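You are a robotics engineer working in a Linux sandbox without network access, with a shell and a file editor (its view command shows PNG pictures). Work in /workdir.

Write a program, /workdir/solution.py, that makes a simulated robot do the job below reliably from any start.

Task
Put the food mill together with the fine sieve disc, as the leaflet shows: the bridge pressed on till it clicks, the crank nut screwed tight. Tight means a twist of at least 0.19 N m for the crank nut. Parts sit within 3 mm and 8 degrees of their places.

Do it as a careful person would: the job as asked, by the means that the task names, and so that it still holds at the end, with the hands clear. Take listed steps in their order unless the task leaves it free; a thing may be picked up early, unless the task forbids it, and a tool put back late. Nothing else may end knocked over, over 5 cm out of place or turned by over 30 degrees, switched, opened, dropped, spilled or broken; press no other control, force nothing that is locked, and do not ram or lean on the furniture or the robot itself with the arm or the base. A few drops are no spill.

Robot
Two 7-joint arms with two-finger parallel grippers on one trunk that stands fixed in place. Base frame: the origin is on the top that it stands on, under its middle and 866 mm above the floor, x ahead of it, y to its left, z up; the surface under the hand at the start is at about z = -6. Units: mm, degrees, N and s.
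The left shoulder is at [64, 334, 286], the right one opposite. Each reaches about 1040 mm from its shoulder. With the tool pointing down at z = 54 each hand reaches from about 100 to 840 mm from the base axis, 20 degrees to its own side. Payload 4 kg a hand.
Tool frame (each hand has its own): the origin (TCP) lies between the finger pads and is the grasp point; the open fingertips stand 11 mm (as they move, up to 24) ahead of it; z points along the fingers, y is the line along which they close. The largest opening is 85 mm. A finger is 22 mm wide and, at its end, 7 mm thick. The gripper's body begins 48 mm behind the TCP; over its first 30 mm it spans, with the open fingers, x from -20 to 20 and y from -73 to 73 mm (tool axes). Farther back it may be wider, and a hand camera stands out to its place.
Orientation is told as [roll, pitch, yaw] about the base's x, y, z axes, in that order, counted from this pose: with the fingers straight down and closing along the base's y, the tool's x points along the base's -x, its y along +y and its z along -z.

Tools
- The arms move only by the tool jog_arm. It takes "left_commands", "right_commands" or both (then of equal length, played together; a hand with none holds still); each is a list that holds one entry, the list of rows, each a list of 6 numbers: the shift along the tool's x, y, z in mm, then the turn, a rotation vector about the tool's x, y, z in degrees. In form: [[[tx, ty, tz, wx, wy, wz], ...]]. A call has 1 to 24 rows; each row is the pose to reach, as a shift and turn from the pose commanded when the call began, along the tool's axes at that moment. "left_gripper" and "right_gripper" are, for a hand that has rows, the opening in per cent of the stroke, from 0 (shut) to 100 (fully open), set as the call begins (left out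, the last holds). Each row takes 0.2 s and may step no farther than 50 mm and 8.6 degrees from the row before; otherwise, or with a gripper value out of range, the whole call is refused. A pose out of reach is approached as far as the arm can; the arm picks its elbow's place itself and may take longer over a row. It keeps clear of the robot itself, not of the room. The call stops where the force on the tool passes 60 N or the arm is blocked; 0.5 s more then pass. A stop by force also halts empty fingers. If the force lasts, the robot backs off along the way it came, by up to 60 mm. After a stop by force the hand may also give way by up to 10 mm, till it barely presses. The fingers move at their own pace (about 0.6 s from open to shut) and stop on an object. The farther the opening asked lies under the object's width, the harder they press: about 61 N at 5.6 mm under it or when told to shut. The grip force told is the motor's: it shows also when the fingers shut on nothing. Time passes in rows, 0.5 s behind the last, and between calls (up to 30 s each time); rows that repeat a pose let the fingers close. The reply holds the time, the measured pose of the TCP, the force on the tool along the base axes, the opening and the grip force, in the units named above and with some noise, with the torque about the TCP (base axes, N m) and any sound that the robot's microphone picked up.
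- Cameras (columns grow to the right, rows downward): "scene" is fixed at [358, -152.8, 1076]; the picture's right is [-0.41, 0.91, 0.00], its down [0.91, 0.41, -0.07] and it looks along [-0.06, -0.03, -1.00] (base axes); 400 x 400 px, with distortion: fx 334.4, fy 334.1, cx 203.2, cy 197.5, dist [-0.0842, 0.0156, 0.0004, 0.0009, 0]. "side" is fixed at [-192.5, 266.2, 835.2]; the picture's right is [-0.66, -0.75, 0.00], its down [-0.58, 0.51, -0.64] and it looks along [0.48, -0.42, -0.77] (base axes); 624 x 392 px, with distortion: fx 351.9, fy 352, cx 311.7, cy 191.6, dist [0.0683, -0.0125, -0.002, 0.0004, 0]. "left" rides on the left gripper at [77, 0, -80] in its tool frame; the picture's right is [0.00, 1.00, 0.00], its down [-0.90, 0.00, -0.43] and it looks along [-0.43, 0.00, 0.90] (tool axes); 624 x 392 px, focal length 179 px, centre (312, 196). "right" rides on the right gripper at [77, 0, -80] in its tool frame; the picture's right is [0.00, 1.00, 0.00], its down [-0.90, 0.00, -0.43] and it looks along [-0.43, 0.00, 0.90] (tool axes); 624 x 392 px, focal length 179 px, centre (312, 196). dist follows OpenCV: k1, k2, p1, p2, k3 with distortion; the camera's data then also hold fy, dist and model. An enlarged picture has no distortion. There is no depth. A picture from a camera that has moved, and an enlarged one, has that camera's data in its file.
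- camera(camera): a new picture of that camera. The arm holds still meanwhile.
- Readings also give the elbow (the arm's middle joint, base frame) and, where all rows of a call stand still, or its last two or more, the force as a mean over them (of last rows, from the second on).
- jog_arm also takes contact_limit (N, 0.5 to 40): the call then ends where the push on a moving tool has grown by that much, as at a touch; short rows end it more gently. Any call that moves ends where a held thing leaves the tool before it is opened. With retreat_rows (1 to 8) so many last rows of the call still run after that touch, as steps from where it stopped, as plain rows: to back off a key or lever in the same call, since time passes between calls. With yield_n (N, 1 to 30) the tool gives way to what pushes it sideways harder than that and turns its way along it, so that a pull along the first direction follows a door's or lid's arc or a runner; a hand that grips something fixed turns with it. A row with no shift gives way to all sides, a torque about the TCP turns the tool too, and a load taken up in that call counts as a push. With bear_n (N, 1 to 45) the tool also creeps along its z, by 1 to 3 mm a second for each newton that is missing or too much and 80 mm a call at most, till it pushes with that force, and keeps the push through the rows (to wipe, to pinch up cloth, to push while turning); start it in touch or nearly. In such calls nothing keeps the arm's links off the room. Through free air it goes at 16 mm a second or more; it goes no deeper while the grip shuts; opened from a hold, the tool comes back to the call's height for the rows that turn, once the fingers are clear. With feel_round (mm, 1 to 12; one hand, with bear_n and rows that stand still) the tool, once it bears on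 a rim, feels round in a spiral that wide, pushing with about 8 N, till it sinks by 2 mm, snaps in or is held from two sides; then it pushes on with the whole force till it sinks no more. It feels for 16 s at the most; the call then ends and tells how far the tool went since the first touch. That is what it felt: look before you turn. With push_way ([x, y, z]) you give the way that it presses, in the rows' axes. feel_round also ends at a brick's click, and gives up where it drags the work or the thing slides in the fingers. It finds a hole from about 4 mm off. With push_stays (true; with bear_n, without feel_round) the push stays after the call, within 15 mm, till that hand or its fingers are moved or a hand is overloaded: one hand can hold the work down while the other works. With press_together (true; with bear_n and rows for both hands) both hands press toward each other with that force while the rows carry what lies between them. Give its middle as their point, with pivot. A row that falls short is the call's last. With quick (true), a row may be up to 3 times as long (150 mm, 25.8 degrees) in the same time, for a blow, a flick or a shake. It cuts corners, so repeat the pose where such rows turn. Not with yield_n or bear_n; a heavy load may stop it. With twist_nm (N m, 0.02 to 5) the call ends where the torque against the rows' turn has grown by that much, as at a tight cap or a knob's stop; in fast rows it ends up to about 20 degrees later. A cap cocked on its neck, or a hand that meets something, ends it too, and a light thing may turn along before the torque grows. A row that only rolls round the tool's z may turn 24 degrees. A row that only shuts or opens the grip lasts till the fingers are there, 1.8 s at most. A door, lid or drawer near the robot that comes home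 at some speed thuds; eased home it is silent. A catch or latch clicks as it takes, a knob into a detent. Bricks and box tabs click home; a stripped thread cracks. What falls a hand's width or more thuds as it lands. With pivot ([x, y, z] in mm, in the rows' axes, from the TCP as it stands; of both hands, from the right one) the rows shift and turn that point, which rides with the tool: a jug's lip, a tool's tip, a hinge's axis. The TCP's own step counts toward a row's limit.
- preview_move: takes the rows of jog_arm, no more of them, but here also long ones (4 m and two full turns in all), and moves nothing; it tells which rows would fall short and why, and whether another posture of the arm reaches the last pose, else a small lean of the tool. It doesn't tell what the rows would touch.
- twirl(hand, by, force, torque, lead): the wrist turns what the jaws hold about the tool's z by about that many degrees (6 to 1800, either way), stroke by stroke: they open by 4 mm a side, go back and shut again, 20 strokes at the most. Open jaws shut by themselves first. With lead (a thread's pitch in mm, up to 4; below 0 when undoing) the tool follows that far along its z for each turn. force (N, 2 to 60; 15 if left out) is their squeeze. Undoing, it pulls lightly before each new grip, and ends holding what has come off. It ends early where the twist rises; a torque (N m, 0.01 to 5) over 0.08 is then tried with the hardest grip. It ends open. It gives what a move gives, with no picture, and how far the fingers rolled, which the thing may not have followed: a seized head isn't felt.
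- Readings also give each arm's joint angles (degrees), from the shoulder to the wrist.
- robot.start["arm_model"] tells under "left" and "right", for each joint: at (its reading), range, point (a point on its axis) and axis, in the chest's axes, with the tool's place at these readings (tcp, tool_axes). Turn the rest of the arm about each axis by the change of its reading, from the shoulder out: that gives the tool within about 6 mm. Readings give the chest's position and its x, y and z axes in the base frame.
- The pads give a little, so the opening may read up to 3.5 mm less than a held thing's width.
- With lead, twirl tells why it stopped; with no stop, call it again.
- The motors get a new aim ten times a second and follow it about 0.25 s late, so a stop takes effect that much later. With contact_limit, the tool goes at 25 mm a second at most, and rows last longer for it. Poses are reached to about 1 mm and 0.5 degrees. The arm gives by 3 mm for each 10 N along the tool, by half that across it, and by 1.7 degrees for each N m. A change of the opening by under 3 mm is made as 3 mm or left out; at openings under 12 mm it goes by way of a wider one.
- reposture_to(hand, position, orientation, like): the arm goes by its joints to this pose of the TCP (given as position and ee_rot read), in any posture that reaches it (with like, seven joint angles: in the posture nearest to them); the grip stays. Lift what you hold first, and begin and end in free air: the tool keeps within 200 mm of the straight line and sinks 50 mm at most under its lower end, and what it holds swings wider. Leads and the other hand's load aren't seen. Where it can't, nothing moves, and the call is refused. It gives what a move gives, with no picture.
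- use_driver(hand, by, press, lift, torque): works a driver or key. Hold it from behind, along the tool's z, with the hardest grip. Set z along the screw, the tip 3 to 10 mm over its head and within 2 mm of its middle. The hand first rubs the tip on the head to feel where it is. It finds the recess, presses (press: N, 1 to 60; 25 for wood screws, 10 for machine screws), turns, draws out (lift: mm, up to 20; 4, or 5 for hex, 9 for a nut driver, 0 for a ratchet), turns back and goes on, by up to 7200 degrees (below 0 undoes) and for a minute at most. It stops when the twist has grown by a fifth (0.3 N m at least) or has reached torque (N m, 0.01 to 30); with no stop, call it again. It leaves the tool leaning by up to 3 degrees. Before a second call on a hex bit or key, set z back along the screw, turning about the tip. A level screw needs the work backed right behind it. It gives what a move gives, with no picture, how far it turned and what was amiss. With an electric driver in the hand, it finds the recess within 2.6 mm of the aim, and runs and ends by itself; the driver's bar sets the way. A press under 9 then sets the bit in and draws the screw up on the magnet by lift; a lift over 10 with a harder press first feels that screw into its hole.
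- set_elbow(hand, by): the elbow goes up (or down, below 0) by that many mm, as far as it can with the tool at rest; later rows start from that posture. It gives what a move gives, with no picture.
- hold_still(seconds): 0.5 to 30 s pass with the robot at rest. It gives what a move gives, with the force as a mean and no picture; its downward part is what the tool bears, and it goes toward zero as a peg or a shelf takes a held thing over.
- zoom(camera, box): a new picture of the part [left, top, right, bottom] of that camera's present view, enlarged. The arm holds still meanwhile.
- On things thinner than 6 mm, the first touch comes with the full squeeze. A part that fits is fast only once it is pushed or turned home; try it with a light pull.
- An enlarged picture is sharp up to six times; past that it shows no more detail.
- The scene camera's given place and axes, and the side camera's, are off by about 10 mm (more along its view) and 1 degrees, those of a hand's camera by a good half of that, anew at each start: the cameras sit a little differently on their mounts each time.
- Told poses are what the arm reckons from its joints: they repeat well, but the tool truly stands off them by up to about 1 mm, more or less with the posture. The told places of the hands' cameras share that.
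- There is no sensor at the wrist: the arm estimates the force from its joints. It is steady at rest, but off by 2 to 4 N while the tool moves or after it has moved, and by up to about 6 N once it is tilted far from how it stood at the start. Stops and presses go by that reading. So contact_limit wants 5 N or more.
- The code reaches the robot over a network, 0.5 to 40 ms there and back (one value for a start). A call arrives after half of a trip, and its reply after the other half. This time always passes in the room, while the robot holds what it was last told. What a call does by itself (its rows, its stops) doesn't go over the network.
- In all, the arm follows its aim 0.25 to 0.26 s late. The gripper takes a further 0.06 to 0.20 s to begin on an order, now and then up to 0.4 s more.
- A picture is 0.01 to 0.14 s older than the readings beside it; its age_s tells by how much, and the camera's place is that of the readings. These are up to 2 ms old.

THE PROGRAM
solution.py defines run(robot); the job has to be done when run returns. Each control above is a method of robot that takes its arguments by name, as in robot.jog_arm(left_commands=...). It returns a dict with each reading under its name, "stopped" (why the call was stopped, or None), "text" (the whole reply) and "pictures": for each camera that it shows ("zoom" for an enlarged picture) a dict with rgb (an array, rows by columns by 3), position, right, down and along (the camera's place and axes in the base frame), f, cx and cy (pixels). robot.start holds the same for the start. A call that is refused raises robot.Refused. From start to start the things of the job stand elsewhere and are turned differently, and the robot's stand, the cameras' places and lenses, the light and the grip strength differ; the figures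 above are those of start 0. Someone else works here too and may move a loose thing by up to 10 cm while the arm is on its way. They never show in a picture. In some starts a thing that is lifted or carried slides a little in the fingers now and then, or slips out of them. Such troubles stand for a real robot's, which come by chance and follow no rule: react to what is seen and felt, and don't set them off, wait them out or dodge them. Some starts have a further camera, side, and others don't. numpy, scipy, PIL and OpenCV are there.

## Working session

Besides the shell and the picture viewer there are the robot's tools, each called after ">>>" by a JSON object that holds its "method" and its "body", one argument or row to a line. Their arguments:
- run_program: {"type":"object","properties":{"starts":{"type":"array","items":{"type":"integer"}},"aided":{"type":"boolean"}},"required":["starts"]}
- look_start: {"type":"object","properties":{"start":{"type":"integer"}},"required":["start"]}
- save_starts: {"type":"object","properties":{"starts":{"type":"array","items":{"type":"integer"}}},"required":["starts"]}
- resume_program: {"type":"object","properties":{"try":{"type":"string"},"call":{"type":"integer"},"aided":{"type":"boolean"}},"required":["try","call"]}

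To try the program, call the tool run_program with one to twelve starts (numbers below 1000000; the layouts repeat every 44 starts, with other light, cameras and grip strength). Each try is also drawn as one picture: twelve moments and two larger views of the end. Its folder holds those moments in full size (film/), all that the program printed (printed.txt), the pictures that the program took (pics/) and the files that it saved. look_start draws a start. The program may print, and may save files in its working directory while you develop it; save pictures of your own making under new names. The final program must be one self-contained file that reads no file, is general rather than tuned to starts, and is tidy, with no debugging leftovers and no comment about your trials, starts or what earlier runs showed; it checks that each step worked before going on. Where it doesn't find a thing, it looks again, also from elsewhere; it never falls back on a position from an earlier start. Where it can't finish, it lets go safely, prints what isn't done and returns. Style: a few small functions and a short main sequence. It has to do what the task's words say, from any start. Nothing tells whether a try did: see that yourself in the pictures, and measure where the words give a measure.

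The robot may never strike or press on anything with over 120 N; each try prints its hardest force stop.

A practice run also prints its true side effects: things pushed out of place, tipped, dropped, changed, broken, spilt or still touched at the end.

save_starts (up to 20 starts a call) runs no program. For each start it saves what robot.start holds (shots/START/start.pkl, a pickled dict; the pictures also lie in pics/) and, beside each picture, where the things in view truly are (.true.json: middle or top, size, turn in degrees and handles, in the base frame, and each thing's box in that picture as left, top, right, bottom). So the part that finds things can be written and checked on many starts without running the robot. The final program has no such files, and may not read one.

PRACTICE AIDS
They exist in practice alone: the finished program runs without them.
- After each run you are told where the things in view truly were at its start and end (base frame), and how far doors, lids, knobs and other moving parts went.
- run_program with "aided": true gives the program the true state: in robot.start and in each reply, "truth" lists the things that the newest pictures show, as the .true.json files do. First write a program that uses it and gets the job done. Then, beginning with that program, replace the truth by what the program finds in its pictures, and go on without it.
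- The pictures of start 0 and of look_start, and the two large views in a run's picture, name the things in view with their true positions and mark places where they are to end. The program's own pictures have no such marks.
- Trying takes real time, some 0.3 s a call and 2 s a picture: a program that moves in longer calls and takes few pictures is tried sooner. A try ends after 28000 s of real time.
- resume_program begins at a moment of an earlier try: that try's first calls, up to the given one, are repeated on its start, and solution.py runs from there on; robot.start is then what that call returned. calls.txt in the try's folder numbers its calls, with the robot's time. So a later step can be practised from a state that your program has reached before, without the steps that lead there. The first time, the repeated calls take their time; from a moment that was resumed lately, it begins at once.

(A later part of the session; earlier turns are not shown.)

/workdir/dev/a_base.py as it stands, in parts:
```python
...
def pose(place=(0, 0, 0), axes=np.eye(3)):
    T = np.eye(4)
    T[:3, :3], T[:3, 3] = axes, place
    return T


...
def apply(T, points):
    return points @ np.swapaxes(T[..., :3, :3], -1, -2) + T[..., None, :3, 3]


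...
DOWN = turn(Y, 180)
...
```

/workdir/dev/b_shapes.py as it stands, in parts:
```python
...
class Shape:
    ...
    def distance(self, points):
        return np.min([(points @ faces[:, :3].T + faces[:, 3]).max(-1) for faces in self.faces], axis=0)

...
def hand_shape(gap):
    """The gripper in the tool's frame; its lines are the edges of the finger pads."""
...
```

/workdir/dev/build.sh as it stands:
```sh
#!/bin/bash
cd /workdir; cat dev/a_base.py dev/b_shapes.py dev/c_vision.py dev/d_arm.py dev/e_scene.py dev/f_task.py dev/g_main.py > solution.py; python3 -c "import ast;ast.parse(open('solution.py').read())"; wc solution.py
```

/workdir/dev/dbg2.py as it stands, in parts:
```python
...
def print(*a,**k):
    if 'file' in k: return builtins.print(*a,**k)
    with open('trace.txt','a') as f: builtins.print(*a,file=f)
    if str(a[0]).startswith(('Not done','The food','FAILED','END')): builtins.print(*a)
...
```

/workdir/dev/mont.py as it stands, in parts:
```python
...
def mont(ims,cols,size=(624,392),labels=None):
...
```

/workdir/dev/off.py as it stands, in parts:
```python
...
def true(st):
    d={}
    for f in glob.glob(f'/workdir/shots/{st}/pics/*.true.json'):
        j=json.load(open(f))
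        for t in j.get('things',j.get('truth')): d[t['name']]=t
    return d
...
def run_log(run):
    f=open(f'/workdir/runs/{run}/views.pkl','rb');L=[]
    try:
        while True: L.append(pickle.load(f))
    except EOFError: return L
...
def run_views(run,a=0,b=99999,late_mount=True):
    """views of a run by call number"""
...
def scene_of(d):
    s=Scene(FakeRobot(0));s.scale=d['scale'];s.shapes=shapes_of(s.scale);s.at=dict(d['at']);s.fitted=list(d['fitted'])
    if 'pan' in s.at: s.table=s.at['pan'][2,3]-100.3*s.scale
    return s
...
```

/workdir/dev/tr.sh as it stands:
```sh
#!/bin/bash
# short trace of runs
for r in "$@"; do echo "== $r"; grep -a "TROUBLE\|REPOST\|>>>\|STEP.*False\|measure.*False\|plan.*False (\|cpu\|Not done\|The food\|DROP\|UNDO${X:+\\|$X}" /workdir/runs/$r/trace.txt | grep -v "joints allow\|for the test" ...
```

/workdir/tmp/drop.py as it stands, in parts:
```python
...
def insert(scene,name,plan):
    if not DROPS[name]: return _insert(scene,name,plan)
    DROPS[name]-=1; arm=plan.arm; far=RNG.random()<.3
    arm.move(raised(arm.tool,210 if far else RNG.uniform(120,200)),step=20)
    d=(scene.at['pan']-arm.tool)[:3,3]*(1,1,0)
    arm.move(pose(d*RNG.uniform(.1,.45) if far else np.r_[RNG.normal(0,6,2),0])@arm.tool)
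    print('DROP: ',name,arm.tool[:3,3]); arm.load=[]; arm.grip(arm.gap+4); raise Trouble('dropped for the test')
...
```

```bash
cd /workdir && bash dev/build.sh; cat dev/off.py dev/dbg.py dev/dbg2.py dev/lg.py dev/ed.py; ls runs | tail -8; nproc
```

```text
 1180  7353 57487 solution.py
"""offline harness"""
import sys,json,glob,os,pickle
sys.path.insert(0,'/workdir/dev')
from mont import mont
for _f in ('a_base','b_shapes','c_vision','d_arm','dbg'): exec(open(f'/workdir/dev/{_f}.py').read())
class FakeRobot:
    def __init__(s,st): s.start=pickle.load(open(f'/workdir/shots/{st}/start.pkl','rb'))
def pic(f):
    j=json.load(open(f[:-4]+'.json')); j['rgb']=cv2.imread(f)[...,::-1].copy(); return j
def true(st):
    d={}
    for f in glob.glob(f'/workdir/shots/{st}/pics/*.true.json'):
        j=json.load(open(f))
        for t in j.get('things',j.get('truth')): d[t['name']]=t
    return d
FULL={'pan':('food mill pan',(0,-44.7,-44.1)),'disc':('fine sieve disc',(0,0,16)),'paddle':('mill paddle',(0,12.3,37)),'bridge':('mill bridge',(0,0,4)),'crank':('mill crank',(32,0,22.4)),'nut':('crank nut',(0,0,7))}
def trueposes(st):
    t=true(st);s=t['food mill pan']['size'][0]/208
    return s,{n:pose(t[f]['centre'])@turn(Z,t[f]['yaw'])@pose(-s*np.array(c)) for n,(f,c) in FULL.items()}
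for _f in ('e_scene','f_task','g_main'): exec(open(f'/workdir/dev/{_f}.py').read())
class Obj: pass
def run_log(run):
    f=open(f'/workdir/runs/{run}/views.pkl','rb');L=[]
    try:
        while True: L.append(pickle.load(f))
    except EOFError: return L
TOLD=Arm(FakeRobot(0),'left').told_mount
def run_views(run,a=0,b=99999,late_mount=True):
    """views of a run by call number"""
    L=[d for d in run_log(run)];V={}
    L0=run_log({'030_start48':'028_start48','031_start37':'028_start37'}.get(run,run))
    last={d['side']:d['mount'] for d in L}
    for d in L:
        f=f"/workdir/runs/{run}/v{d['no']:04d}.pkl"
        if not a<=d['no']<=b or d['no'] in V: continue
        if os.path.exists(f): p=pickle.load(open(f,'rb')); p['rgb']=cv2.imdecode(p['rgb'],1)
        elif (k:=[e['no'] for e in L].index(d['no']))<len(g:=sorted(glob.glob(f"/workdir/runs/{run}/pics/*_zoom.png"))): p=pic(g[k])
        else: continue
        arm=Obj();arm.side=d['side'];arm.gap=d['gap'];arm.told_mount=d['told'] if 'told' in d else next(e['mount'] for e in L0 if e['side']==d['side']);arm.mount=last[d['side']] if late_mount else d['mount']
        sh=shapes_of(d['scale']) if d['load'] else None;arm.load=[(sh[n],T) for n,T in d['load']]
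        V[d['no']]=v=View(arm,p);v.d=d;v.no=d['no']
    return V
shapes_of=lru_cache(None)(mill_shapes)
def scene_of(d):
    s=Scene(FakeRobot(0));s.scale=d['scale'];s.shapes=shapes_of(s.scale);s.at=dict(d['at']);s.fitted=list(d['fitted'])
    if 'pan' in s.at: s.table=s.at['pan'][2,3]-100.3*s.scale
    return s
def fits_of(run):
    f=open(f'/workdir/runs/{run}/fits.pkl','rb');L=[]
    try:
        while True: L.append(pickle.load(f))
    except EOFError: return L
def crop(view,shape,T,size=312,draw=True,r=1.5):
    c=view.pixels(inv(view.camera)@T,shape.middle[None])[0];h=r*shape.radius*view.focal/norm((T-view.camera)[:3,3]);k=size/2/h
    im=cv2.warpAffine(view.rgb[...,::-1].copy(),np.array([[k,0,size/2-k*c[0]],[0,k,size/2-k*c[1]]]),(size,size),flags=cv2.INTER_CUBIC)
    im=np.uint8(255*(im/255.)**.7)
    if draw:
        for q in (view.edges-c)*k+size/2: cv2.circle(im,(int(round(q[0])),int(round(q[1]))),0,(255,255,0),-1)
        _,s,a=view.outline(shape,T); m=abs(view.misses(s,a,2.5))<1.5
        for q,o in zip((s-c)*k+size/2,m): cv2.circle(im,(int(round(q[0])),int(round(q[1]))),1,(0,255,0) if o else (255,0,255),-1)
    return im

# ---- debugging aids (dev only)
import pickle, time
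np.set_printoptions(precision=2, suppress=True, linewidth=200)
DATA=[]; LAST={}
def show(A,tag=''):
    r=LAST['reply']
    extra=[l for l in r['text'].split('\n') if not l.startswith(('left_','right_','chest','time_s')) and 'joints allow' not in l]
    print('  ',tag,A.side[0],r['time_s'],A.tool[:3,3],r[A.side+'_ee_rot'],'w',A.gap,r[A.side+'_gripper_force'],'F',A.force,*extra)
def truth(r): return {t['name']:t for t in r.get('truth',[])}
def overlay(view,items,name):
    im=view.rgb[...,::-1].copy()
    for shape,T,others in items:
        _,s,a=view.outline(shape,T,others); m=abs(view.misses(s,a,2.5))<1.5
        for q,o in zip(np.round(s).astype(int),m): cv2.circle(im,(int(q[0]),int(q[1])),0,(0,255,0) if o else (255,0,255),-1)
    im=im[::-1,::-1].copy()
    if name:
        LAST['n']=LAST.get('n',0)+1; cv2.imwrite('ov%03d_%s.png'%(LAST['n'],name),im)
    return im
def resumed(robot):
    st=robot.hold_still(seconds=0.5); st['pictures']={}
    for k in ('left','right'): st['pictures'].update(robot.camera(camera=k)['pictures'])
    class Rb:
        start=st
        def __getattr__(self,n): return getattr(robot,n)
    rb=Rb(); return Arm(rb,'left'),Arm(rb,'right')
def snapshot(A,name,box=(200,130,424,270)):
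    v=A.zoom(box); overlay(v,[],name)
def tr(robot,names=('crank nut','mill crank','mill paddle','food mill pan'),cam='right'):
    t=truth(robot.camera(camera=cam)); print('      TR',*[(n[-5:],t[n]['centre'],t[n]['yaw'],t[n].get('tilt')) for n in names if n in t])
class Ears:
    def __init__(s,r): s.r=r; s.start=r.start; s.Refused=r.Refused
    def __getattr__(s,n):
        def f(**k):
            o=getattr(s.r,n)(**k)
            for l in o['text'].split('\n'):
                if 'heard' in l or 'reach' in l: print('   >>>',n,o.get('time_s'),l[:150])
            return o
        return f

_note=Arm.note
def _n(self,reply): LAST['reply']=reply; return _note(self,reply)
Arm.note=_n
_rep=Arm.reposture
def _r(self,T):
    if T is self.berth: return _rep(self,T)
    print('   REPOSTURE',self.side,'from',self.polar(self.tool),'to',self.polar(T),'joints',self.joints,'want',self.posture(T[None])); show(self); _rep(self,T)
Arm.reposture=_r

# ---- tracing (dev only)
import traceback,builtins
def print(*a,**k):
    if 'file' in k: return builtins.print(*a,**k)
    with open('trace.txt','a') as f: builtins.print(*a,file=f)
    if str(a[0]).startswith(('Not done','The food','FAILED','END')): builtins.print(*a)
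def fmt(T): return '%s up%s h%.1f'%(T[:3,3].round(1),(T[:2,2]*57.3).round(1) if T[2,2]>.9 else T[:3,2].round(2),heading(T))
def now(): return '[%5.0f #%d]'%(LAST['reply']['time_s'],LAST.get('calls',0))
def nameof(shape): return next((k for k,v in LAST['scene'].shapes.items() if v is shape),'?')
def wrap(owner,name,after=None,before=None):
    f=owner[name] if isinstance(owner,dict) else getattr(owner,name)
    def g(*a,**k):
        if before: before(*a,**k)
        r=f(*a,**k)
        if after: after(r,*a,**k)
        return r
    if isinstance(owner,dict): owner[name]=g
    else: setattr(owner,name,g)
G_=globals()
class Count:
    def __init__(s,r): s.r=r; s.start=r.start; s.Refused=r.Refused
    def __getattr__(s,n):
        def f(**k):
            LAST['calls']=LAST.get('calls',0)+1
            o=getattr(s.r,n)(**k)
            with open('log.txt','a') as f: print('#%d'%LAST['calls'],n,{a:((len(b[0]),np.round(b[0][-1],1).tolist()) if 'commands' in a else b) for a,b in k.items()},'|',' | '.join(l for l in o['text'].split('\n') if not l.startswith(('chest',)) and 'elbow' not in l),file=f)
            for l in o['text'].split('\n'):
                if 'heard' in l or 'reach' in l or ('stopped' in l and 'as much as was asked' not in l) or 'feel_round' in k and not l.startswith(('left_','right_','chest','time_s')): print('   >>>',now(),n,k.get('bear_n',''),l[:170])
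            if o.get('truth'): LAST['truth']={**LAST.get('truth',{}),**truth(o)}
            return o
        return f
def _scene(r,self,robot): LAST['scene']=self
wrap(Scene,'__init__',_scene)
def _view(r,v,arm,picture):
    v.no=LAST.get('calls',0); sc=LAST.get('scene')
    if picture: pickle.dump({**picture,'rgb':cv2.imencode('.webp',picture['rgb'],[cv2.IMWRITE_WEBP_QUALITY,101])[1]},open('v%04d.pkl'%v.no,'wb'))
    if sc:
        with open('views.pkl','ab') as f: pickle.dump(dict(no=v.no,side=arm.side,gap=arm.gap,mount=arm.mount,told=arm.told_mount,load=[(nameof(s),T) for s,T in arm.load],scale=sc.scale,at=dict(sc.at),fitted=list(sc.fitted),by=[x.name for x in traceback.extract_stack()[-9:] if x.name!='g']),f)
wrap(View,'__init__',_view)
def _fit(r,views,shape,T,spread,others=()):
    by=[x.name for x in traceback.extract_stack()[:-1] if x.name not in('g','<listcomp>')][-1]
    LAST['fit']=(views,shape,r,others)
    if by in('sightings','<genexpr>') or by=='check_load' and spread[0]>4 and r[1]<LAST['sc']+.05: return
    LAST['sc']=r[1]
    with open('fits.pkl','ab') as f: pickle.dump(dict(nos=[v.no for v in views],by=by,name=nameof(shape),T0=T,T=r[0],score=r[1],spread=spread),f)
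    print('   fit',now(),by,nameof(shape),'%.2f'%r[1],fmt(r[0]),'d',as_six(inv(T)@r[0]).round(1))
    if by!='review' or nameof(shape) not in LAST['scene'].fitted[:-1]:
        cv2.imwrite('ov%03d_%s_%s.jpg'%(views[-1].no,by,nameof(shape)),np.hstack([overlay(v,[(shape,r[0],others)],None) for v in views]))
wrap(G_,'fit',_fit)
wrap(Scene,'likeliest',lambda r,s,f,*c:print(now(),'sightings',[(np.int32(T[:3,3]).tolist(),round(float(next(a for a,b in f if b is T)),2)) for T in r]))
wrap(Scene,'measure',lambda r,s,n,g:print(now(),'measure',n,r,*([[round(float(blackness(v,LAST['fit'][2][0][:3]@(0,0,7,1))),2) for v in LAST['fit'][0]]] if n=='nut' else [[count_holes(v,LAST['fit'][2][0],s.shapes[n].radius) for v in LAST['fit'][0]]] if n=='disc' else [])))
wrap(Scene,'calibrate',lambda r,s,a,f,g:print(now(),'calibrate',a.side,r,'scale %.3f'%s.scale,'table %.1f'%s.table,'mount',as_six(inv(a.told_mount)@a.mount),fmt(s.at['pan']) if r else '',np.array([match([v],hand_shape(v.gap),v.tool) for v in f])))
wrap(G_,'plan',lambda r,s,n,goals,ts:print(now(),'plan',n,ts,r and (r.arm.side,r.grip[:3,3].round(1),'lean %.0f/%.0f'%(lean_of(s.at[n]@r.grip),lean_of(r.goal@r.grip)),fmt(r.goal))))
wrap(G_,'pick',lambda r,s,n,p:print(now(),'picked',n,p.arm.gap,'of %.1f'%p.width,'slid',as_six(p.grip@p.arm.load[0][1]).round(1)))
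wrap(G_,'lower',lambda r,a,goal,e:print(now(),'lowered %.1f'%r,'off',as_six(inv(goal)@a.tool@a.load[0][1]).round(1),'F',a.force))
class Dummy: pass
wrap(G_,'attempt',lambda r,s,t,*a:(print(now(),'STEP',t,r),_view(0,Dummy(),s.right,0)))
wrap(G_,'roll',lambda r,a,d:LAST.__setitem__('rolls',LAST.get('rolls',[])+['%.0f%s'%(a.polar(a.tool)[6],'!' if a.reply['stopped'] else '')]))
wrap(G_,'twist_on_knob',lambda r,s,i:LAST['rolls'].append(':%.3f '%r))
wrap(G_,'stroke',lambda r,s,*i:print(now(),'stroke',r,s.past_snug,''.join(LAST.pop('rolls')),s.right.tool[:3,3],s.right.force))
wrap(G_,'grip_nut',lambda r,s,x:print(now(),'grip_nut',s.right.gap,s.right.tool[:3,3],s.right.force,s.right.joints[6]))
wrap(G_,'cage_knob',lambda r,s:print(now(),'caged',s.left.gap,'lean %.0f'%lean_of(s.left.tool),s.left.joints,r))
def _tr(self,*a): print(now(),'TROUBLE',*a,[x.name for x in traceback.extract_stack()[-9:-1] if x.name!='g']); Exception.__init__(self,*a)
Trouble.__init__=_tr
if 'run' in G_:
    _run=run
    def run(robot):
        t0=time.process_time(); _run(Count(robot)); print('cpu %.0f'%(time.process_time()-t0))
def undo_test(scene):
    """dev only: measures the twist that it takes to move the nut on and back"""
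    review(scene,'nut'); point_crank(scene,crank_heading(scene),12); idle=cage_knob(scene); grip_nut(scene,-100); o=[]
    for k in range(14):
        roll(scene.right,-5); o.append(round(float(twist_on_knob(scene,idle)),3))
    print('UNDO: ',o); LAST.pop('rolls')
    let_go(scene.right); let_go(scene.left)
#!/usr/bin/env python3
"""lg.py RUN side from to : compact call log"""
import sys,re
run,side=sys.argv[1:3];a,b=(int(sys.argv[3]),int(sys.argv[4])) if len(sys.argv)>3 else (0,99999)
for l in open(f'/workdir/runs/{run}/log.txt'):
    n=int(l.split()[0][1:]);head,*rest=l.strip().split(' | ')
    if not a<=n<=b or side not in head or 'zoom' in head: continue
    d=dict(x.split(': ',1) for x in rest if ': ' in x)
    ex=[x[:90] for x in rest if not x.startswith(('left_','right_','time_s')) and 'joints allow' not in x]
    j=[round(v) for v in eval(d[side+'_joint angles'])]
    print(re.sub(r"left_|right_|'|commands: |\.0\b|jog_arm ","",head)[:95].replace(', ',','),'>',d['time_s'],d[side+'_position'].replace(' ',''),[round(v) for v in eval(d[side+'_ee_rot'])],'F',d[side+'_contact_force'].replace(' ',''),'w',d[side+'_grip_width'],*([j] if 'J' in sys.argv else []),*ex)
def sub(p,a,b):
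    p='/workdir/dev/'+p+'.py'; s=open(p).read(); assert s.count(a)==1,(p,a,s.count(a)); open(p,'w').write(s.replace(a,b))
def swap(p,a,b,new):
    """replace from the text a up to (not including) the text b"""
    p='/workdir/dev/'+p+'.py'; s=open(p).read(); i=s.index(a); j=s.index(b,i+1) if b else len(s); open(p,'w').write(s[:i]+new+s[j:])
028_start48
028_start51
029_start39
030_start48
031_start37
032_start13
032_start20
032_start35
2
```

```bash
cd /workdir && W=170 bash dev/tr.sh 032_start35 032_start20; ls runs/032_start13 | head -20; ls runs/032_start13/film
```

```text
== 032_start35
DROP: disc [156.3 224.1 151.3]
 >>> [ 232 #98] jog_arm heard: thud
[ 371 #155] measure paddle False
DROP: paddle [ 280.7 -236.8 173.6]
[ 418 #184] measure paddle False
[ 487 #206] TROUBLE something is in the way of the fingers 
[ 519 #223] TROUBLE something is in the way of the fingers 
[ 559 #242] TROUBLE something is in the way of the fingers 
[ 591 #259] TROUBLE something is in the way of the fingers 
[ 635 #279] TROUBLE something is in the way of the fingers 
[ 666 #296] TROUBLE something is in the way of the fingers 
[ 672 #299] STEP put in the paddle False
Not done: put in the paddle; put on the bridge; press the bridge till it clicks; put on the crank; put on the crank nut; screw the crank nut tight; turn the crank away fr
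cpu 190
== 032_start20
DROP: disc [151. 192.4 173.1]
 >>> [ 231 #98] jog_arm heard: thud
[ 257 #110] measure disc False [(277), (164)]
DROP: paddle [ 272.5 -223.9 128.5]
[ 454 #193] measure paddle False
[ 514 #212] plan paddle False ('right', ([ 6.1, -10.6, 36. ]), 'lean 29/41', '[ 338.7 -283.6 44.7] up[0. 1. 0.] h0.0')
[ 530 #217] TROUBLE something is in the way of the fingers 
[ 549 #230] plan paddle False ('right', ([ 5.3, -9.1, 37. ]), 'lean 29/41', '[ 338.9 -283.5 44.7] up[0. 1. 0.] h0.0')
[ 567 #236] TROUBLE something is in the way of the fingers 
[ 586 #249] plan paddle False ('right', ([ 6.8, -6.8, 35.7]), 'lean 39/56', '[ 331. -210.4 44.7] up[-0. -1. 0.] h180.0')
[ 606 #255] TROUBLE something is in the way of the fingers 
[ 626 #268] plan paddle False ('right', ([ 6.1, -10.6, 36. ]), 'lean 29/41', '[ 331. -283.3 44.7] up[0. 1. 0.] h0.0')
[ 645 #274] TROUBLE something is in the way of the fingers 
[ 664 #287] plan paddle False ('right', ([ 6.8, -6.8, 35.7]), 'lean 39/56', '[ 330.7 -283. 44.7] up[0. 1. 0.] h0.0')
[ 683 #293] TROUBLE something is in the way of the fingers 
[ 704 #306] plan paddle False ('right', ([ 6.8, -6.8, 35.7]), 'lean 39/56', '[ 331.6 -217.5 44.7] up[-0. -1. 0.] h180.0')
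[ 723 #312] TROUBLE something is in the way of the fingers 
[ 728 #315] STEP put in the paddle False
Not done: put in the paddle; put on the bridge; press the bridge till it clicks; put on the crank; put on the crank nut; screw the crank nut tight; turn the crank away fr
cpu 253
calls.txt
film
film.png
fits.pkl
log.txt
ov060_calibrate_pan.jpg
ov073_calibrate_pan.jpg
ov084_still_there_disc.jpg
ov091_check_load_disc.jpg
ov107_still_there_disc.jpg
ov114_check_load_disc.jpg
ov118_still_there_pan.jpg
ov119_check_load_disc.jpg
ov121_check_load_disc.jpg
ov122_still_there_pan.jpg
ov137_review_disc.jpg
ov137_review_pan.jpg
ov155_still_there_paddle.jpg
ov162_check_load_paddle.jpg
ov198_still_there_paddle.jpg
00_0s.png
01_51s.png
02_184s.png
03_320s.png
04_511s.png
05_799s.png
06_1291s.png
07_1654s.png
08_2068s.png
09_2574s.png
10_3348s.png
11_3989s.png
```

```bash
cd /workdir && grep -a -n "" runs/032_start35/trace.txt | sed -n '/#14[0-9]/,/#242/p' | cut -c1-210 | head -70; python3 dev/lg.py 032_start35 right 200 208
```

```text
27:   fit [  332 #149] review pan 0.88 [356.1 -28.8  86.2] up[-0.  -0.1] h-86.0 d [-0.6 -0.3 -0.   0.   0.   0.5]
28:   fit [  332 #149] review disc 0.87 [356.4 -28.   17.1] up[-0.  -0.6] h92.9 d [ 1.3 -0.1  0.5 -0.1 -0.5 -0.6]
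29:[  332 #149] STEP put in the fine sieve disc True
30:[  332 #149] sightings [([195, 203, 39], 0.72), ([287, -237, 14], 0.8), ([162, 214, -4], 0.67), ([362, 295, 25], 0.65)]
31:[  371 #155] measure paddle False
32:[  382 #161] measure paddle True
33:[  382 #161] plan paddle True ('right', array([ 1.4,  0.8, 54.6]), 'lean 8/8', '[356.1 -28.8  32.1] up[0. 0.] h0.0')
34:   fit [  390 #165] still_there paddle 0.91 [ 287.3 -235.9   14.7] up[0.1 0.2] h-61.6 d [ 0.1 -0.3 -0.3 -0.1 -0.1  0.2]
35:   fit [  401 #172] check_load paddle 0.83 [ 286.3 -235.6   44.4] up[-0.2  0.3] h-62.0 d [ 0.3  0.3 -0.7  0.4 -0.2 -0.6]
36:[  401 #172] picked paddle 14.4 of 14.5 slid [ 0.3  0.3 -0.7  0.4 -0.2 -0.6]
37:DROP:  paddle [ 280.7 -236.8  173.6]
38:[  405 #175] TROUBLE dropped for the test ['_run_code', '<module>', 'run', 'run', 'attempt', 'put_on', 'insert']
39:put in the paddle: dropped for the test
40:[  418 #184] measure paddle False
41:[  435 #194] sightings [([336, -282, 10], 0.64)]
42:[  474 #200] measure paddle True
43:[  474 #200] plan paddle True ('right', array([-1.8,  6.8, 54.8]), 'lean 56/30', '[356.1 -28.8  32.1] up[0. 0.] h0.0')
44:   fit [  485 #205] still_there paddle 0.84 [ 336.5 -282.6   13.4] up[-0.14 -0.99  0.07] h-9.2 d [ 0.4 -0.2 -0.3  0.  -0.   0.4]
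45:[  487 #206] TROUBLE something is in the way of the fingers ['<module>', 'run', 'run', 'attempt', 'put_on', 'pick']
46:put in the paddle: something is in the way of the fingers
47:[  506 #217] measure paddle True
48:[  506 #217] plan paddle True ('right', array([-1.6,  5.9, 53.1]), 'lean 55/30', '[356.1 -28.8  32.1] up[0. 0.] h0.0')
49:   fit [  517 #222] still_there paddle 0.85 [ 336.7 -282.4   13. ] up[-0.14 -0.99  0.08] h-9.2 d [ 0.6 -0.5 -0.3  0.1  0.   1.4]
50:[  519 #223] TROUBLE something is in the way of the fingers ['<module>', 'run', 'run', 'attempt', 'put_on', 'pick']
51:put in the paddle: something is in the way of the fingers
52:[  548 #237] measure paddle True
53:[  548 #237] plan paddle True ('right', array([ 0. ,  9.6, 59.2]), 'lean 57/30', '[356.1 -28.8  32.1] up[0. 0.] h0.0')
54:   fit [  557 #241] still_there paddle 0.85 [ 336.2 -282.5   13. ] up[-0.14 -0.99  0.09] h-9.4 d [ 0.1  0.1 -0.   0.1  0.1  4. ]
55:[  559 #242] TROUBLE something is in the way of the fingers ['<module>', 'run', 'run', 'attempt', 'put_on', 'pick']
#201 {commands: (3,[0,0,0,0,0,0]),gripper: 33.533781498683254} > 477.8 [336.4,-391.8,310.1] [-11, -10, 136] F [0.9,-1.0,-0.2] w 28.3
#202 {commands: (21,[6.8,29.9,91.9,42.3,21.5,-116.8])} > 482.6 [320.3,-393.4,214.5] [-7, 54, -107] F [-1.1,-1.4,0.5] w 28.3
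#203 {commands: (1,[-3.9,-0.2,2.4,0,1.7,-5.7])} > 483.3 [319.8,-393.4,209.7] [1, 56, -97] F [0.2,-1.3,0.5] w 28.3
#204 {commands: (6,[-119.9,-1.8,82.1,-0,0.2,-0.1])} > 485.0 [319.7,-394.3,64.3] [1, 56, -97] F [-0.7,-1.8,-0.4] w 28.3
#206 {contact_limit: 8,commands: (16,[0.4,0,71,-0.1,0.1,-0.5])} > 486.7 [321.1,-387.7,61.6] [1, 55, -97] F [0.2,-2.0,0.9] w 28.3 stopped in row 4 (right hand): the force on the tool changed by as much as was asked; the 
#207 {commands: (3,[0,0,0,0,0,0]),gripper: 43.882352941176464} > 488.0 [320.7,-387.7,61.6] [2, 55, -97] F [0.1,-1.5,3.6] w 37.7
#208 {commands: (8,[0,0,-60,-0,-0,0])} > 490.1 [313.4,-437.0,94.2] [2, 56, -97] F [0.7,-0.8,0.3] w 37.7
```

```bash
cd /workdir && grep -a -n "" runs/032_start20/trace.txt | sed -n '/#193/,/#236/p' | cut -c1-210 | head -40; python3 dev/lg.py 032_start20 right 213 219; ls runs/032_start20/*.jpg runs/032_start35/*.jpg
```

```text
41:[  454 #193] measure paddle False
42:[  469 #202] sightings [([354, -159, 40], 0.75)]
43:[  509 #209] measure paddle True
44:[  509 #209] plan paddle True None
45:[  514 #212] plan paddle False None
46:[  514 #212] plan paddle False None
47:[  514 #212] plan paddle False ('right', array([  6.1, -10.6,  36. ]), 'lean 29/41', '[ 338.7 -283.6   44.7] up[0. 1. 0.] h0.0')
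48:   fit [  526 #216] still_there paddle 0.87 [ 355.3 -158.9   41. ] up[ 0.28  0.77 -0.57] h-22.6 d [ 0.5 -0.4  0.2 -0.  -0.1  0.1]
49:[  530 #217] TROUBLE something is in the way of the fingers ['<module>', 'run', 'run', 'attempt', 'put_on', 'pick']
50:put in the paddle: something is in the way of the fingers
51:[  546 #227] measure paddle True
52:[  546 #227] plan paddle True None
53:[  549 #230] plan paddle False None
54:[  549 #230] plan paddle False None
55:[  549 #230] plan paddle False ('right', array([ 5.3, -9.1, 37. ]), 'lean 29/41', '[ 338.9 -283.5   44.7] up[0. 1. 0.] h0.0')
56:   fit [  563 #235] still_there paddle 0.87 [ 355.4 -159.2   41.5] up[ 0.28  0.77 -0.58] h-22.6 d [ 0.5 -0.   0.   0.1 -0.  -0. ]
57:[  567 #236] TROUBLE something is in the way of the fingers ['<module>', 'run', 'run', 'attempt', 'put_on', 'pick']
#213 {commands: (3,[0,0,0,0,0,0]),gripper: 33.767811248576564} > 520.7 [354.3,-158.1,310.0] [0, 0, 135] F [0.6,-0.5,-0.6] w 28.9
#214 {commands: (15,[23.5,-48.7,99.9,-28.9,-12.4,82])} > 524.2 [405.6,-139.7,210.1] [27, 9, 53] F [0.8,1.2,2.3] w 28.9
#215 {commands: (6,[-18.2,-54.7,105.6,-0.3,-0.2,0])} > 525.9 [405.0,-140.5,89.0] [28, 9, 53] F [1.6,1.9,1.4] w 28.9
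#217 {contact_limit: 8,commands: (15,[-0.9,0,68.9,0.1,-0,0])} > 530.0 [375.6,-128.3,32.4] [28, 9, 53] F [0.9,2.1,3.1] w 28.9 stopped in row 15 (right hand): the force on the tool changed by as much as was asked; the
#218 {commands: (3,[0,0,0,0,0,0]),gripper: 44.588235294117645} > 531.3 [375.6,-128.1,32.7] [28, 9, 53] F [0.0,3.0,2.7] w 38.0
#219 {commands: (8,[-0,-0,-60,-0,-0,-0])} > 533.4 [403.0,-138.6,85.1] [28, 9, 53] F [1.3,1.8,1.5] w 38.0
runs/032_start20/ov060_calibrate_pan.jpg
runs/032_start20/ov074_calibrate_pan.jpg
runs/032_start20/ov088_still_there_disc.jpg
runs/032_start20/ov095_check_load_disc.jpg
runs/032_start20/ov134_still_there_disc.jpg
runs/032_start20/ov141_check_load_disc.jpg
runs/032_start20/ov145_still_there_pan.jpg
runs/032_start20/ov146_check_load_disc.jpg
runs/032_start20/ov148_check_load_disc.jpg
runs/032_start20/ov149_still_there_pan.jpg
runs/032_start20/ov163_review_disc.jpg
runs/032_start20/ov163_review_pan.jpg
runs/032_start20/ov173_still_there_paddle.jpg
runs/032_start20/ov180_check_load_paddle.jpg
runs/032_start20/ov216_still_there_paddle.jpg
runs/032_start20/ov235_still_there_paddle.jpg
runs/032_start20/ov254_still_there_paddle.jpg
runs/032_start20/ov273_still_there_paddle.jpg
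runs/032_start20/ov292_still_there_paddle.jpg
runs/032_start20/ov311_still_there_paddle.jpg
runs/032_start35/ov060_calibrate_pan.jpg
runs/032_start35/ov074_calibrate_pan.jpg
runs/032_start35/ov088_still_there_disc.jpg
runs/032_start35/ov095_check_load_disc.jpg
runs/032_start35/ov117_still_there_disc.jpg
runs/032_start35/ov124_check_load_disc.jpg
runs/032_start35/ov129_still_there_pan.jpg
runs/032_start35/ov130_check_load_disc.jpg
runs/032_start35/ov132_check_load_disc.jpg
runs/032_start35/ov133_still_there_pan.jpg
runs/032_start35/ov149_review_disc.jpg
runs/032_start35/ov149_review_pan.jpg
runs/032_start35/ov165_still_there_paddle.jpg
runs/032_start35/ov172_check_load_paddle.jpg
runs/032_start35/ov205_still_there_paddle.jpg
runs/032_start35/ov222_still_there_paddle.jpg
runs/032_start35/ov241_still_there_paddle.jpg
runs/032_start35/ov258_still_there_paddle.jpg
runs/032_start35/ov278_still_there_paddle.jpg
runs/032_start35/ov295_still_there_paddle.jpg
```

```bash
cd /workdir && cat dev/mont.py; cat > tmp/x.py <<'E'
import sys; sys.path.insert(0,'dev')
from off import *
V=run_views('032_start35',194,205); W=run_views('032_start20',202,216)
print(list(V),list(W))
ims=[v.rgb[...,::-1] for v in list(V.values())[:4]]+[v.rgb[...,::-1] for v in list(W.values())[:5]]
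cv2.imwrite('tmp/a.png',np.vstack([np.hstack(ims[k:k+3]) for k in (0,3,6)]))
E
python3 tmp/x.py; grep -a "^#206\|^#217" runs/032_start35/log.txt | head -1 | cut -c1-1500;  grep -a "^#217" runs/032_start20/log.txt | cut -c1-1500
```

```text
#!/usr/bin/env python3
"""mont.py out cols files... : montage"""
import sys,cv2,numpy as np,os
def mont(ims,cols,size=(624,392),labels=None):
    out=[]
    for k,i in enumerate(ims):
        s=min(size[0]/i.shape[1],size[1]/i.shape[0]); j=cv2.resize(i,None,fx=s,fy=s,interpolation=cv2.INTER_AREA) if abs(s-1)>1e-3 else i
        c=np.zeros((size[1],size[0],3),np.uint8); j=j[:size[1],:size[0]]; c[:j.shape[0],:j.shape[1]]=j
        if labels: cv2.putText(c,labels[k],(3,14),0,0.45,(0,255,255),1,cv2.LINE_AA)
        out.append(c)
    while len(out)%cols: out.append(out[0]*0)
    return np.vstack([np.hstack(out[i:i+cols]) for i in range(0,len(out),cols)])
if __name__=='__main__':
    ims=[cv2.imread(f) for f in sys.argv[3:]]
    if os.environ.get('FLIP'): ims=[i[::-1,::-1].copy() for i in ims]
    sc=float(os.environ.get('SC',1))
    cv2.imwrite(sys.argv[1],mont(ims,int(sys.argv[2]),(int(624*sc),int(392*sc)),[os.path.basename(f)[:-4] for f in sys.argv[3:]]))
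[194, 197, 200, 205] [202, 205, 209, 212, 216]
#206 jog_arm {'contact_limit': 8, 'right_commands': (16, [0.4, 0.0, 71.0, -0.1, 0.1, -0.5])} | time_s: 486.7 | left_position: [320.4, 579.2, 370.1] | left_ee_rot: [-0.2, -0.1, -179.9] | left_contact_force: [0.5, 1.0, 0.6] | left_ft_torque: [-0.03, -0.02, 0.11] | left_grip_width: 85.2 | left_gripper_force: 0.1 | left_joint angles: [-49.0, 6.6, -5.9, 87.9, 0.8, 85.5, 42.9] | right_position: [321.1, -387.7, 61.6] | right_ee_rot: [1.3, 54.8, -97.2] | right_contact_force: [0.2, -2.0, 0.9] | right_ft_torque: [0.08, 0.35, -0.08] | right_grip_width: 28.3 | right_gripper_force: 0.1 | right_joint angles: [-60.6, 51.8, -8.7, 119.0, -35.5, 57.8, 167.3] | right joints allow a turn about the tool's z of: [360.0, -120.0] | stopped in row 4 (right hand): the force on the tool changed by as much as was asked; the commanded pose now lies on the row's line, as far along as the tool got
#217 jog_arm {'contact_limit': 8, 'right_commands': (15, [-0.9, 0.0, 68.9, 0.1, -0.0, 0.0])} | time_s: 530.0 | left_position: [320.3, 579.9, 370.1] | left_ee_rot: [-0.3, 0.0, 179.7] | left_contact_force: [0.2, -0.8, 1.4] | left_ft_torque: [-0.11, -0.03, 0.3] | left_grip_width: 84.8 | left_gripper_force: 0.1 | left_joint angles: [-21.6, 6.1, 25.4, 88.8, -2.4, 85.4, 47.4] | right_position: [375.6, -128.3, 32.4] | right_ee_rot: [27.6, 8.8, 53.3] | right_contact_force: [0.9, 2.1, 3.1] | right_ft_torque: [-0.36, 0.0, -0.07] | right_grip_width: 28.9 | right_gripper_force: 0.1 | right_joint angles: [21.2, 47.7, 4.9, 100.1, -24.5, 58.7, -128.3] | right joints allow a turn about the tool's z of: [80.0, -360.0] | stopped in row 15 (right hand): the force on the tool changed by as much as was asked; the commanded pose now lies on the row's line, as far along as the tool got
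```

View /workdir/tmp/a.png

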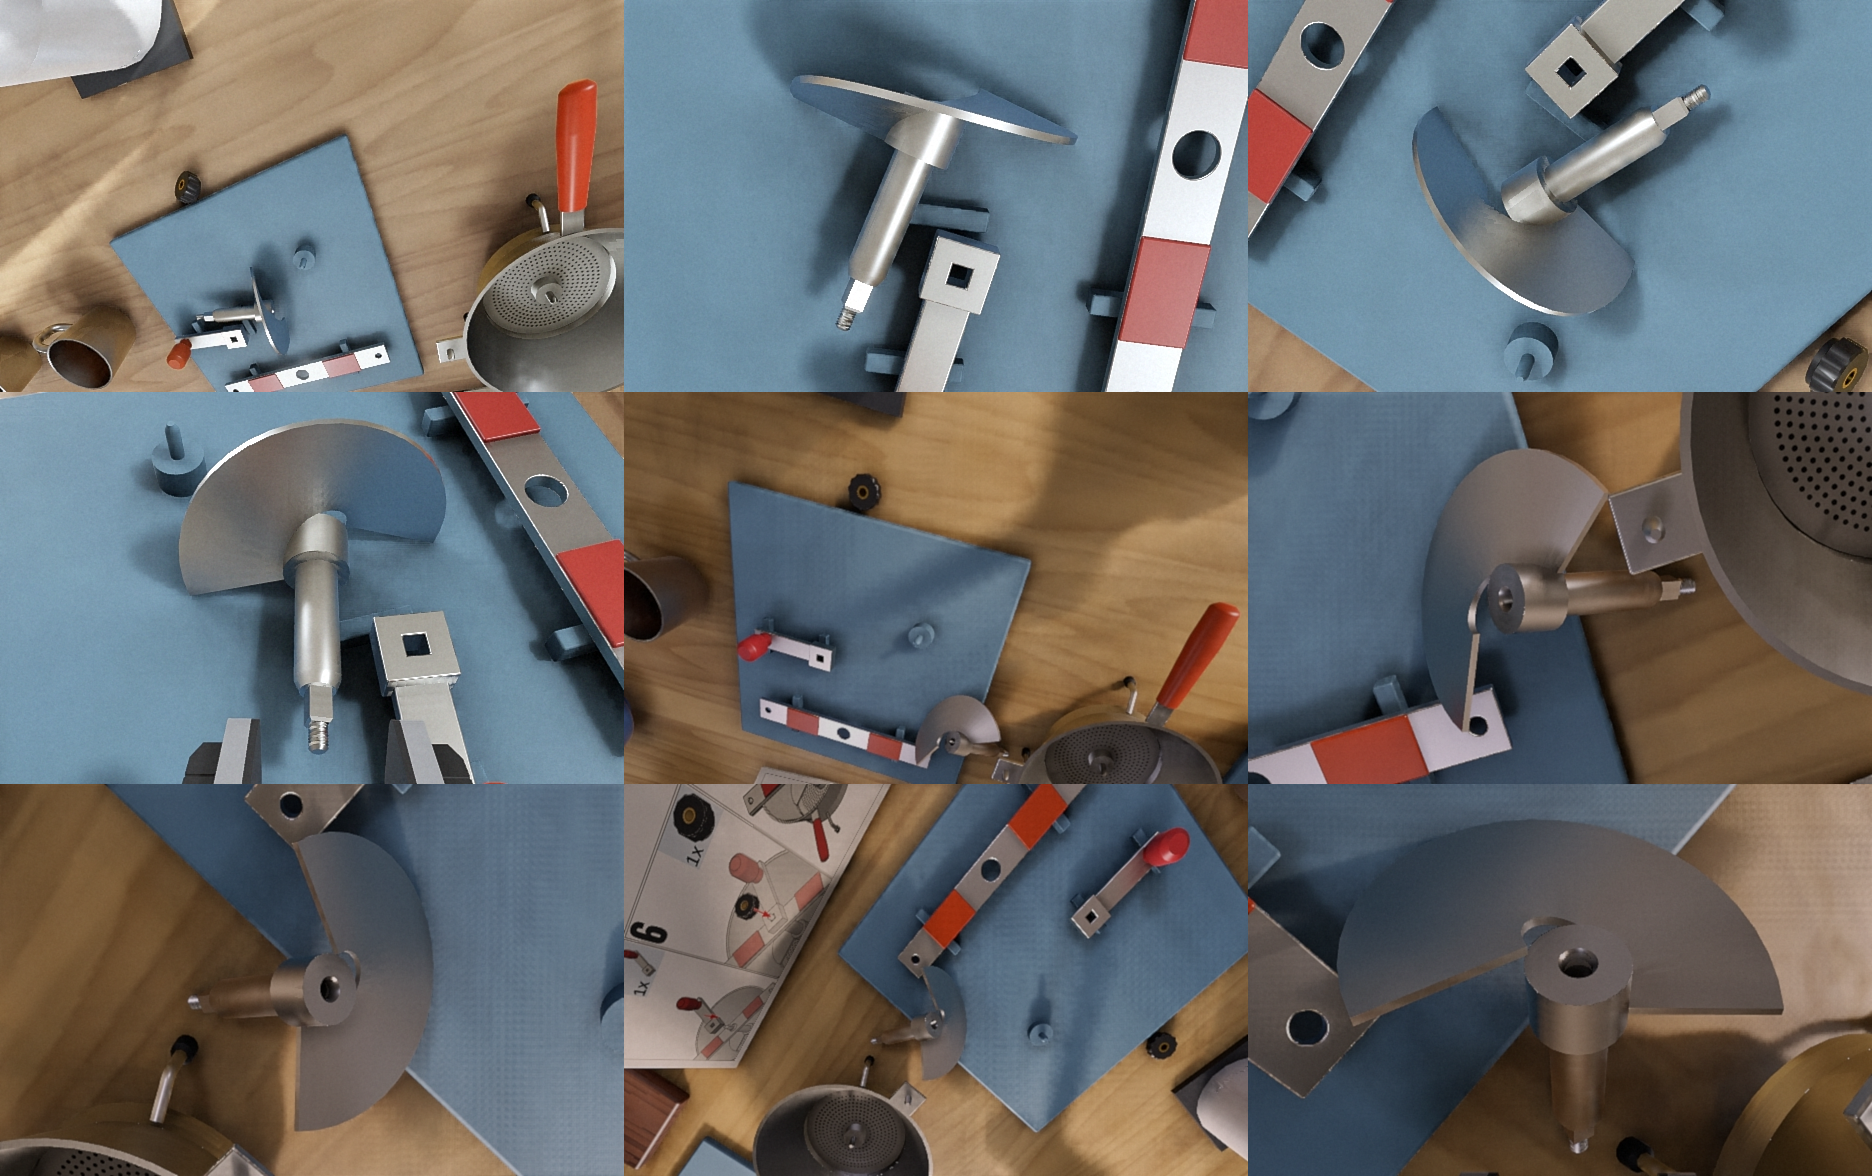

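```bash
cd /workdir && for r in runs/0[12]*_start* runs/03*; do [ -f $r/log.txt ] && { echo "$r: grasps $(grep -a -c picked $r/trace.txt 2>/dev/null)"; grep -a "left the tool" $r/log.txt | sed -E 's/\| left_ee.*right_position/ right/; s/\| right_ee.*stopped/ stopped/' | cut -c1-260; }; done; cat > tmp/x.py <<'E'
import sys; sys.path.insert(0,'dev')
from off import *
d=[d for d in run_log('032_start20') if d['no']>216][0]
s=scene_of(d)
tool=pose([375.6, -128.3, 32.4],Rotation.from_euler('xyz',[27.6, 8.8, 53.3],degrees=True).as_matrix())@DOWN
h=hand_shape(29)
for n in ('paddle','pan'):
    sh=s.shapes[n];P=apply(inv(tool)@s.at[n],np.r_[sh.points,sh.corners]);dd=h.distance(P);print(n,dd.min(),P[dd.argmin()])
print(s.table,apply(tool,h.corners)[:,2].min(),apply(tool,h.corners)[:,0].max())
print(true(20).keys()); print({k:(v['centre'],v['size'],v['yaw']) for k,v in true(20).items() if 'centre' in v})
V=run_views('032_start13',495,540)
print(list(V))
cv2.imwrite('tmp/a.png',mont([v.rgb[...,::-1] for v in V.values()][:6],3))
E
python3 tmp/x.py
```

```text
runs/025_start44: grasps 
#134 jog_arm {'right_commands': (7, [4.2, 25.3, -111.3, 0.0, -0.0, -0.0])} | time_s: 251.9 | left_position: [299.9, 539.6, 369.7]  right: [323.4, -271.2, 168.1]  stopped in row 4 (right hand): the held thing left the tool; the commanded pose is now the measure
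runs/025_start48: grasps 
runs/025_start51: grasps 
runs/025_start57: grasps 
runs/027_start44: grasps 5
runs/027_start48: grasps 4
#288 jog_arm {'left_commands': (8, [-0.2, -0.2, -30.0, 0.0, -0.0, 0.0])} | time_s: 557.4 | left_position: [270.4, -109.8, 72.7]  right: [300.2, -539.4, 369.7]  stopped in row 8 (left hand): the held thing left the tool; the commanded pose is now the measured o
#306 jog_arm {'left_commands': (8, [-0.2, -0.1, -30.0, -0.0, 0.0, -0.0])} | time_s: 587.7 | left_position: [270.0, -113.5, 69.8]  right: [300.2, -539.4, 369.7]  stopped in row 7 (left hand): the held thing left the tool; the commanded pose is now the measured 
#327 jog_arm {'left_commands': (20, [-304.3, -84.4, 3.5, -0.7, 0.0, -152.9])} | time_s: 623.7 | left_position: [329.0, 14.2, 210.7]  right: [300.2, -539.4, 369.6]  stopped in row 9 (left hand): the held thing left the tool; the commanded pose is now the measur
runs/027_start51: grasps 0
runs/027_start57: grasps 5
runs/028_start37: grasps 2
#89 jog_arm {'left_commands': (9, [-18.9, -0.0, -141.8, -0.0, -0.0, -0.0])} | time_s: 181.2 | left_position: [273.1, 410.9, 192.7]  right: [320.0, -579.5, 369.7]  stopped in row 8 (left hand): the held thing left the tool; the commanded pose is now the measure
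#108 jog_arm {'left_commands': (9, [-18.4, -0.2, -142.0, -0.0, -0.0, -0.0])} | time_s: 212.8 | left_position: [275.9, 413.0, 151.6]  right: [320.0, -579.6, 369.7]  stopped in row 5 (left hand): the held thing left the tool; the commanded pose is now the measur
runs/028_start39: grasps 3
#135 jog_arm {'right_commands': (7, [0.5, -0.2, -102.7, 0.0, -0.0, -0.0])} | time_s: 283.6 | left_position: [320.6, 579.8, 369.8]  right: [231.3, -125.0, 198.1]  stopped in row 6 (right hand): the held thing left the tool; the commanded pose is now the measure
runs/028_start48: grasps 2
#89 jog_arm {'left_commands': (7, [-11.4, -0.1, -27.8, 0.0, -0.0, 0.0])} | time_s: 189.4 | left_position: [206.0, 399.3, 64.8]  right: [320.3, -579.8, 369.9]  stopped in row 5 (left hand): the held thing left the tool; the commanded pose is now the measured on
#132 jog_arm {'left_commands': (7, [31.7, 23.7, -104.3, 0.0, 0.0, -0.0])} | time_s: 277.1 | left_position: [311.7, 1.1, 186.7]  right: [320.3, -579.8, 369.8]  stopped in row 5 (left hand): the held thing left the tool; the commanded pose is now the measured on
runs/028_start51: grasps 6
runs/029_start39: grasps 0
runs/030_start48: grasps 0
runs/031_start37: grasps 7
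#283 jog_arm {'left_commands': (9, [0.8, 7.3, -143.6, 0.0, -0.0, -0.0])} | time_s: 532.8 | left_position: [420.4, -121.9, 142.4]  right: [320.3, -579.7, 370.0]  stopped in row 5 (left hand): the held thing left the tool; the commanded pose is now the measured 
runs/032_start13: grasps 12
runs/032_start20: grasps 3
runs/032_start35: grasps 3
paddle 6.669617229187849 [17.25 -7.83  8.32]
pan 1.6767422383772086 [ 15.46  51.62 -30.98]
-8.99666965183485 0.2699913056219714 573.773212673005
dict_keys(['food mill pan', 'fine sieve disc', 'mill paddle', 'mill crank', 'mill bridge', 'crank nut', 'nutcracker lever', 'hazelnut cup', 'food mill leaflet', 'muesli bowl', 'oat cup', 'nutcracker', 'citrus press lever', 'food mill right board'])Traceback (most recent call last):
  File "/workdir/tmp/x.py", line 10, in <module>
    print(true(20).keys()); print({k:(v['centre'],v['size'],v['yaw']) for k,v in true(20).items() if 'centre' in v})
                                                  ~^^^^^^^^
KeyError: 'size'
```

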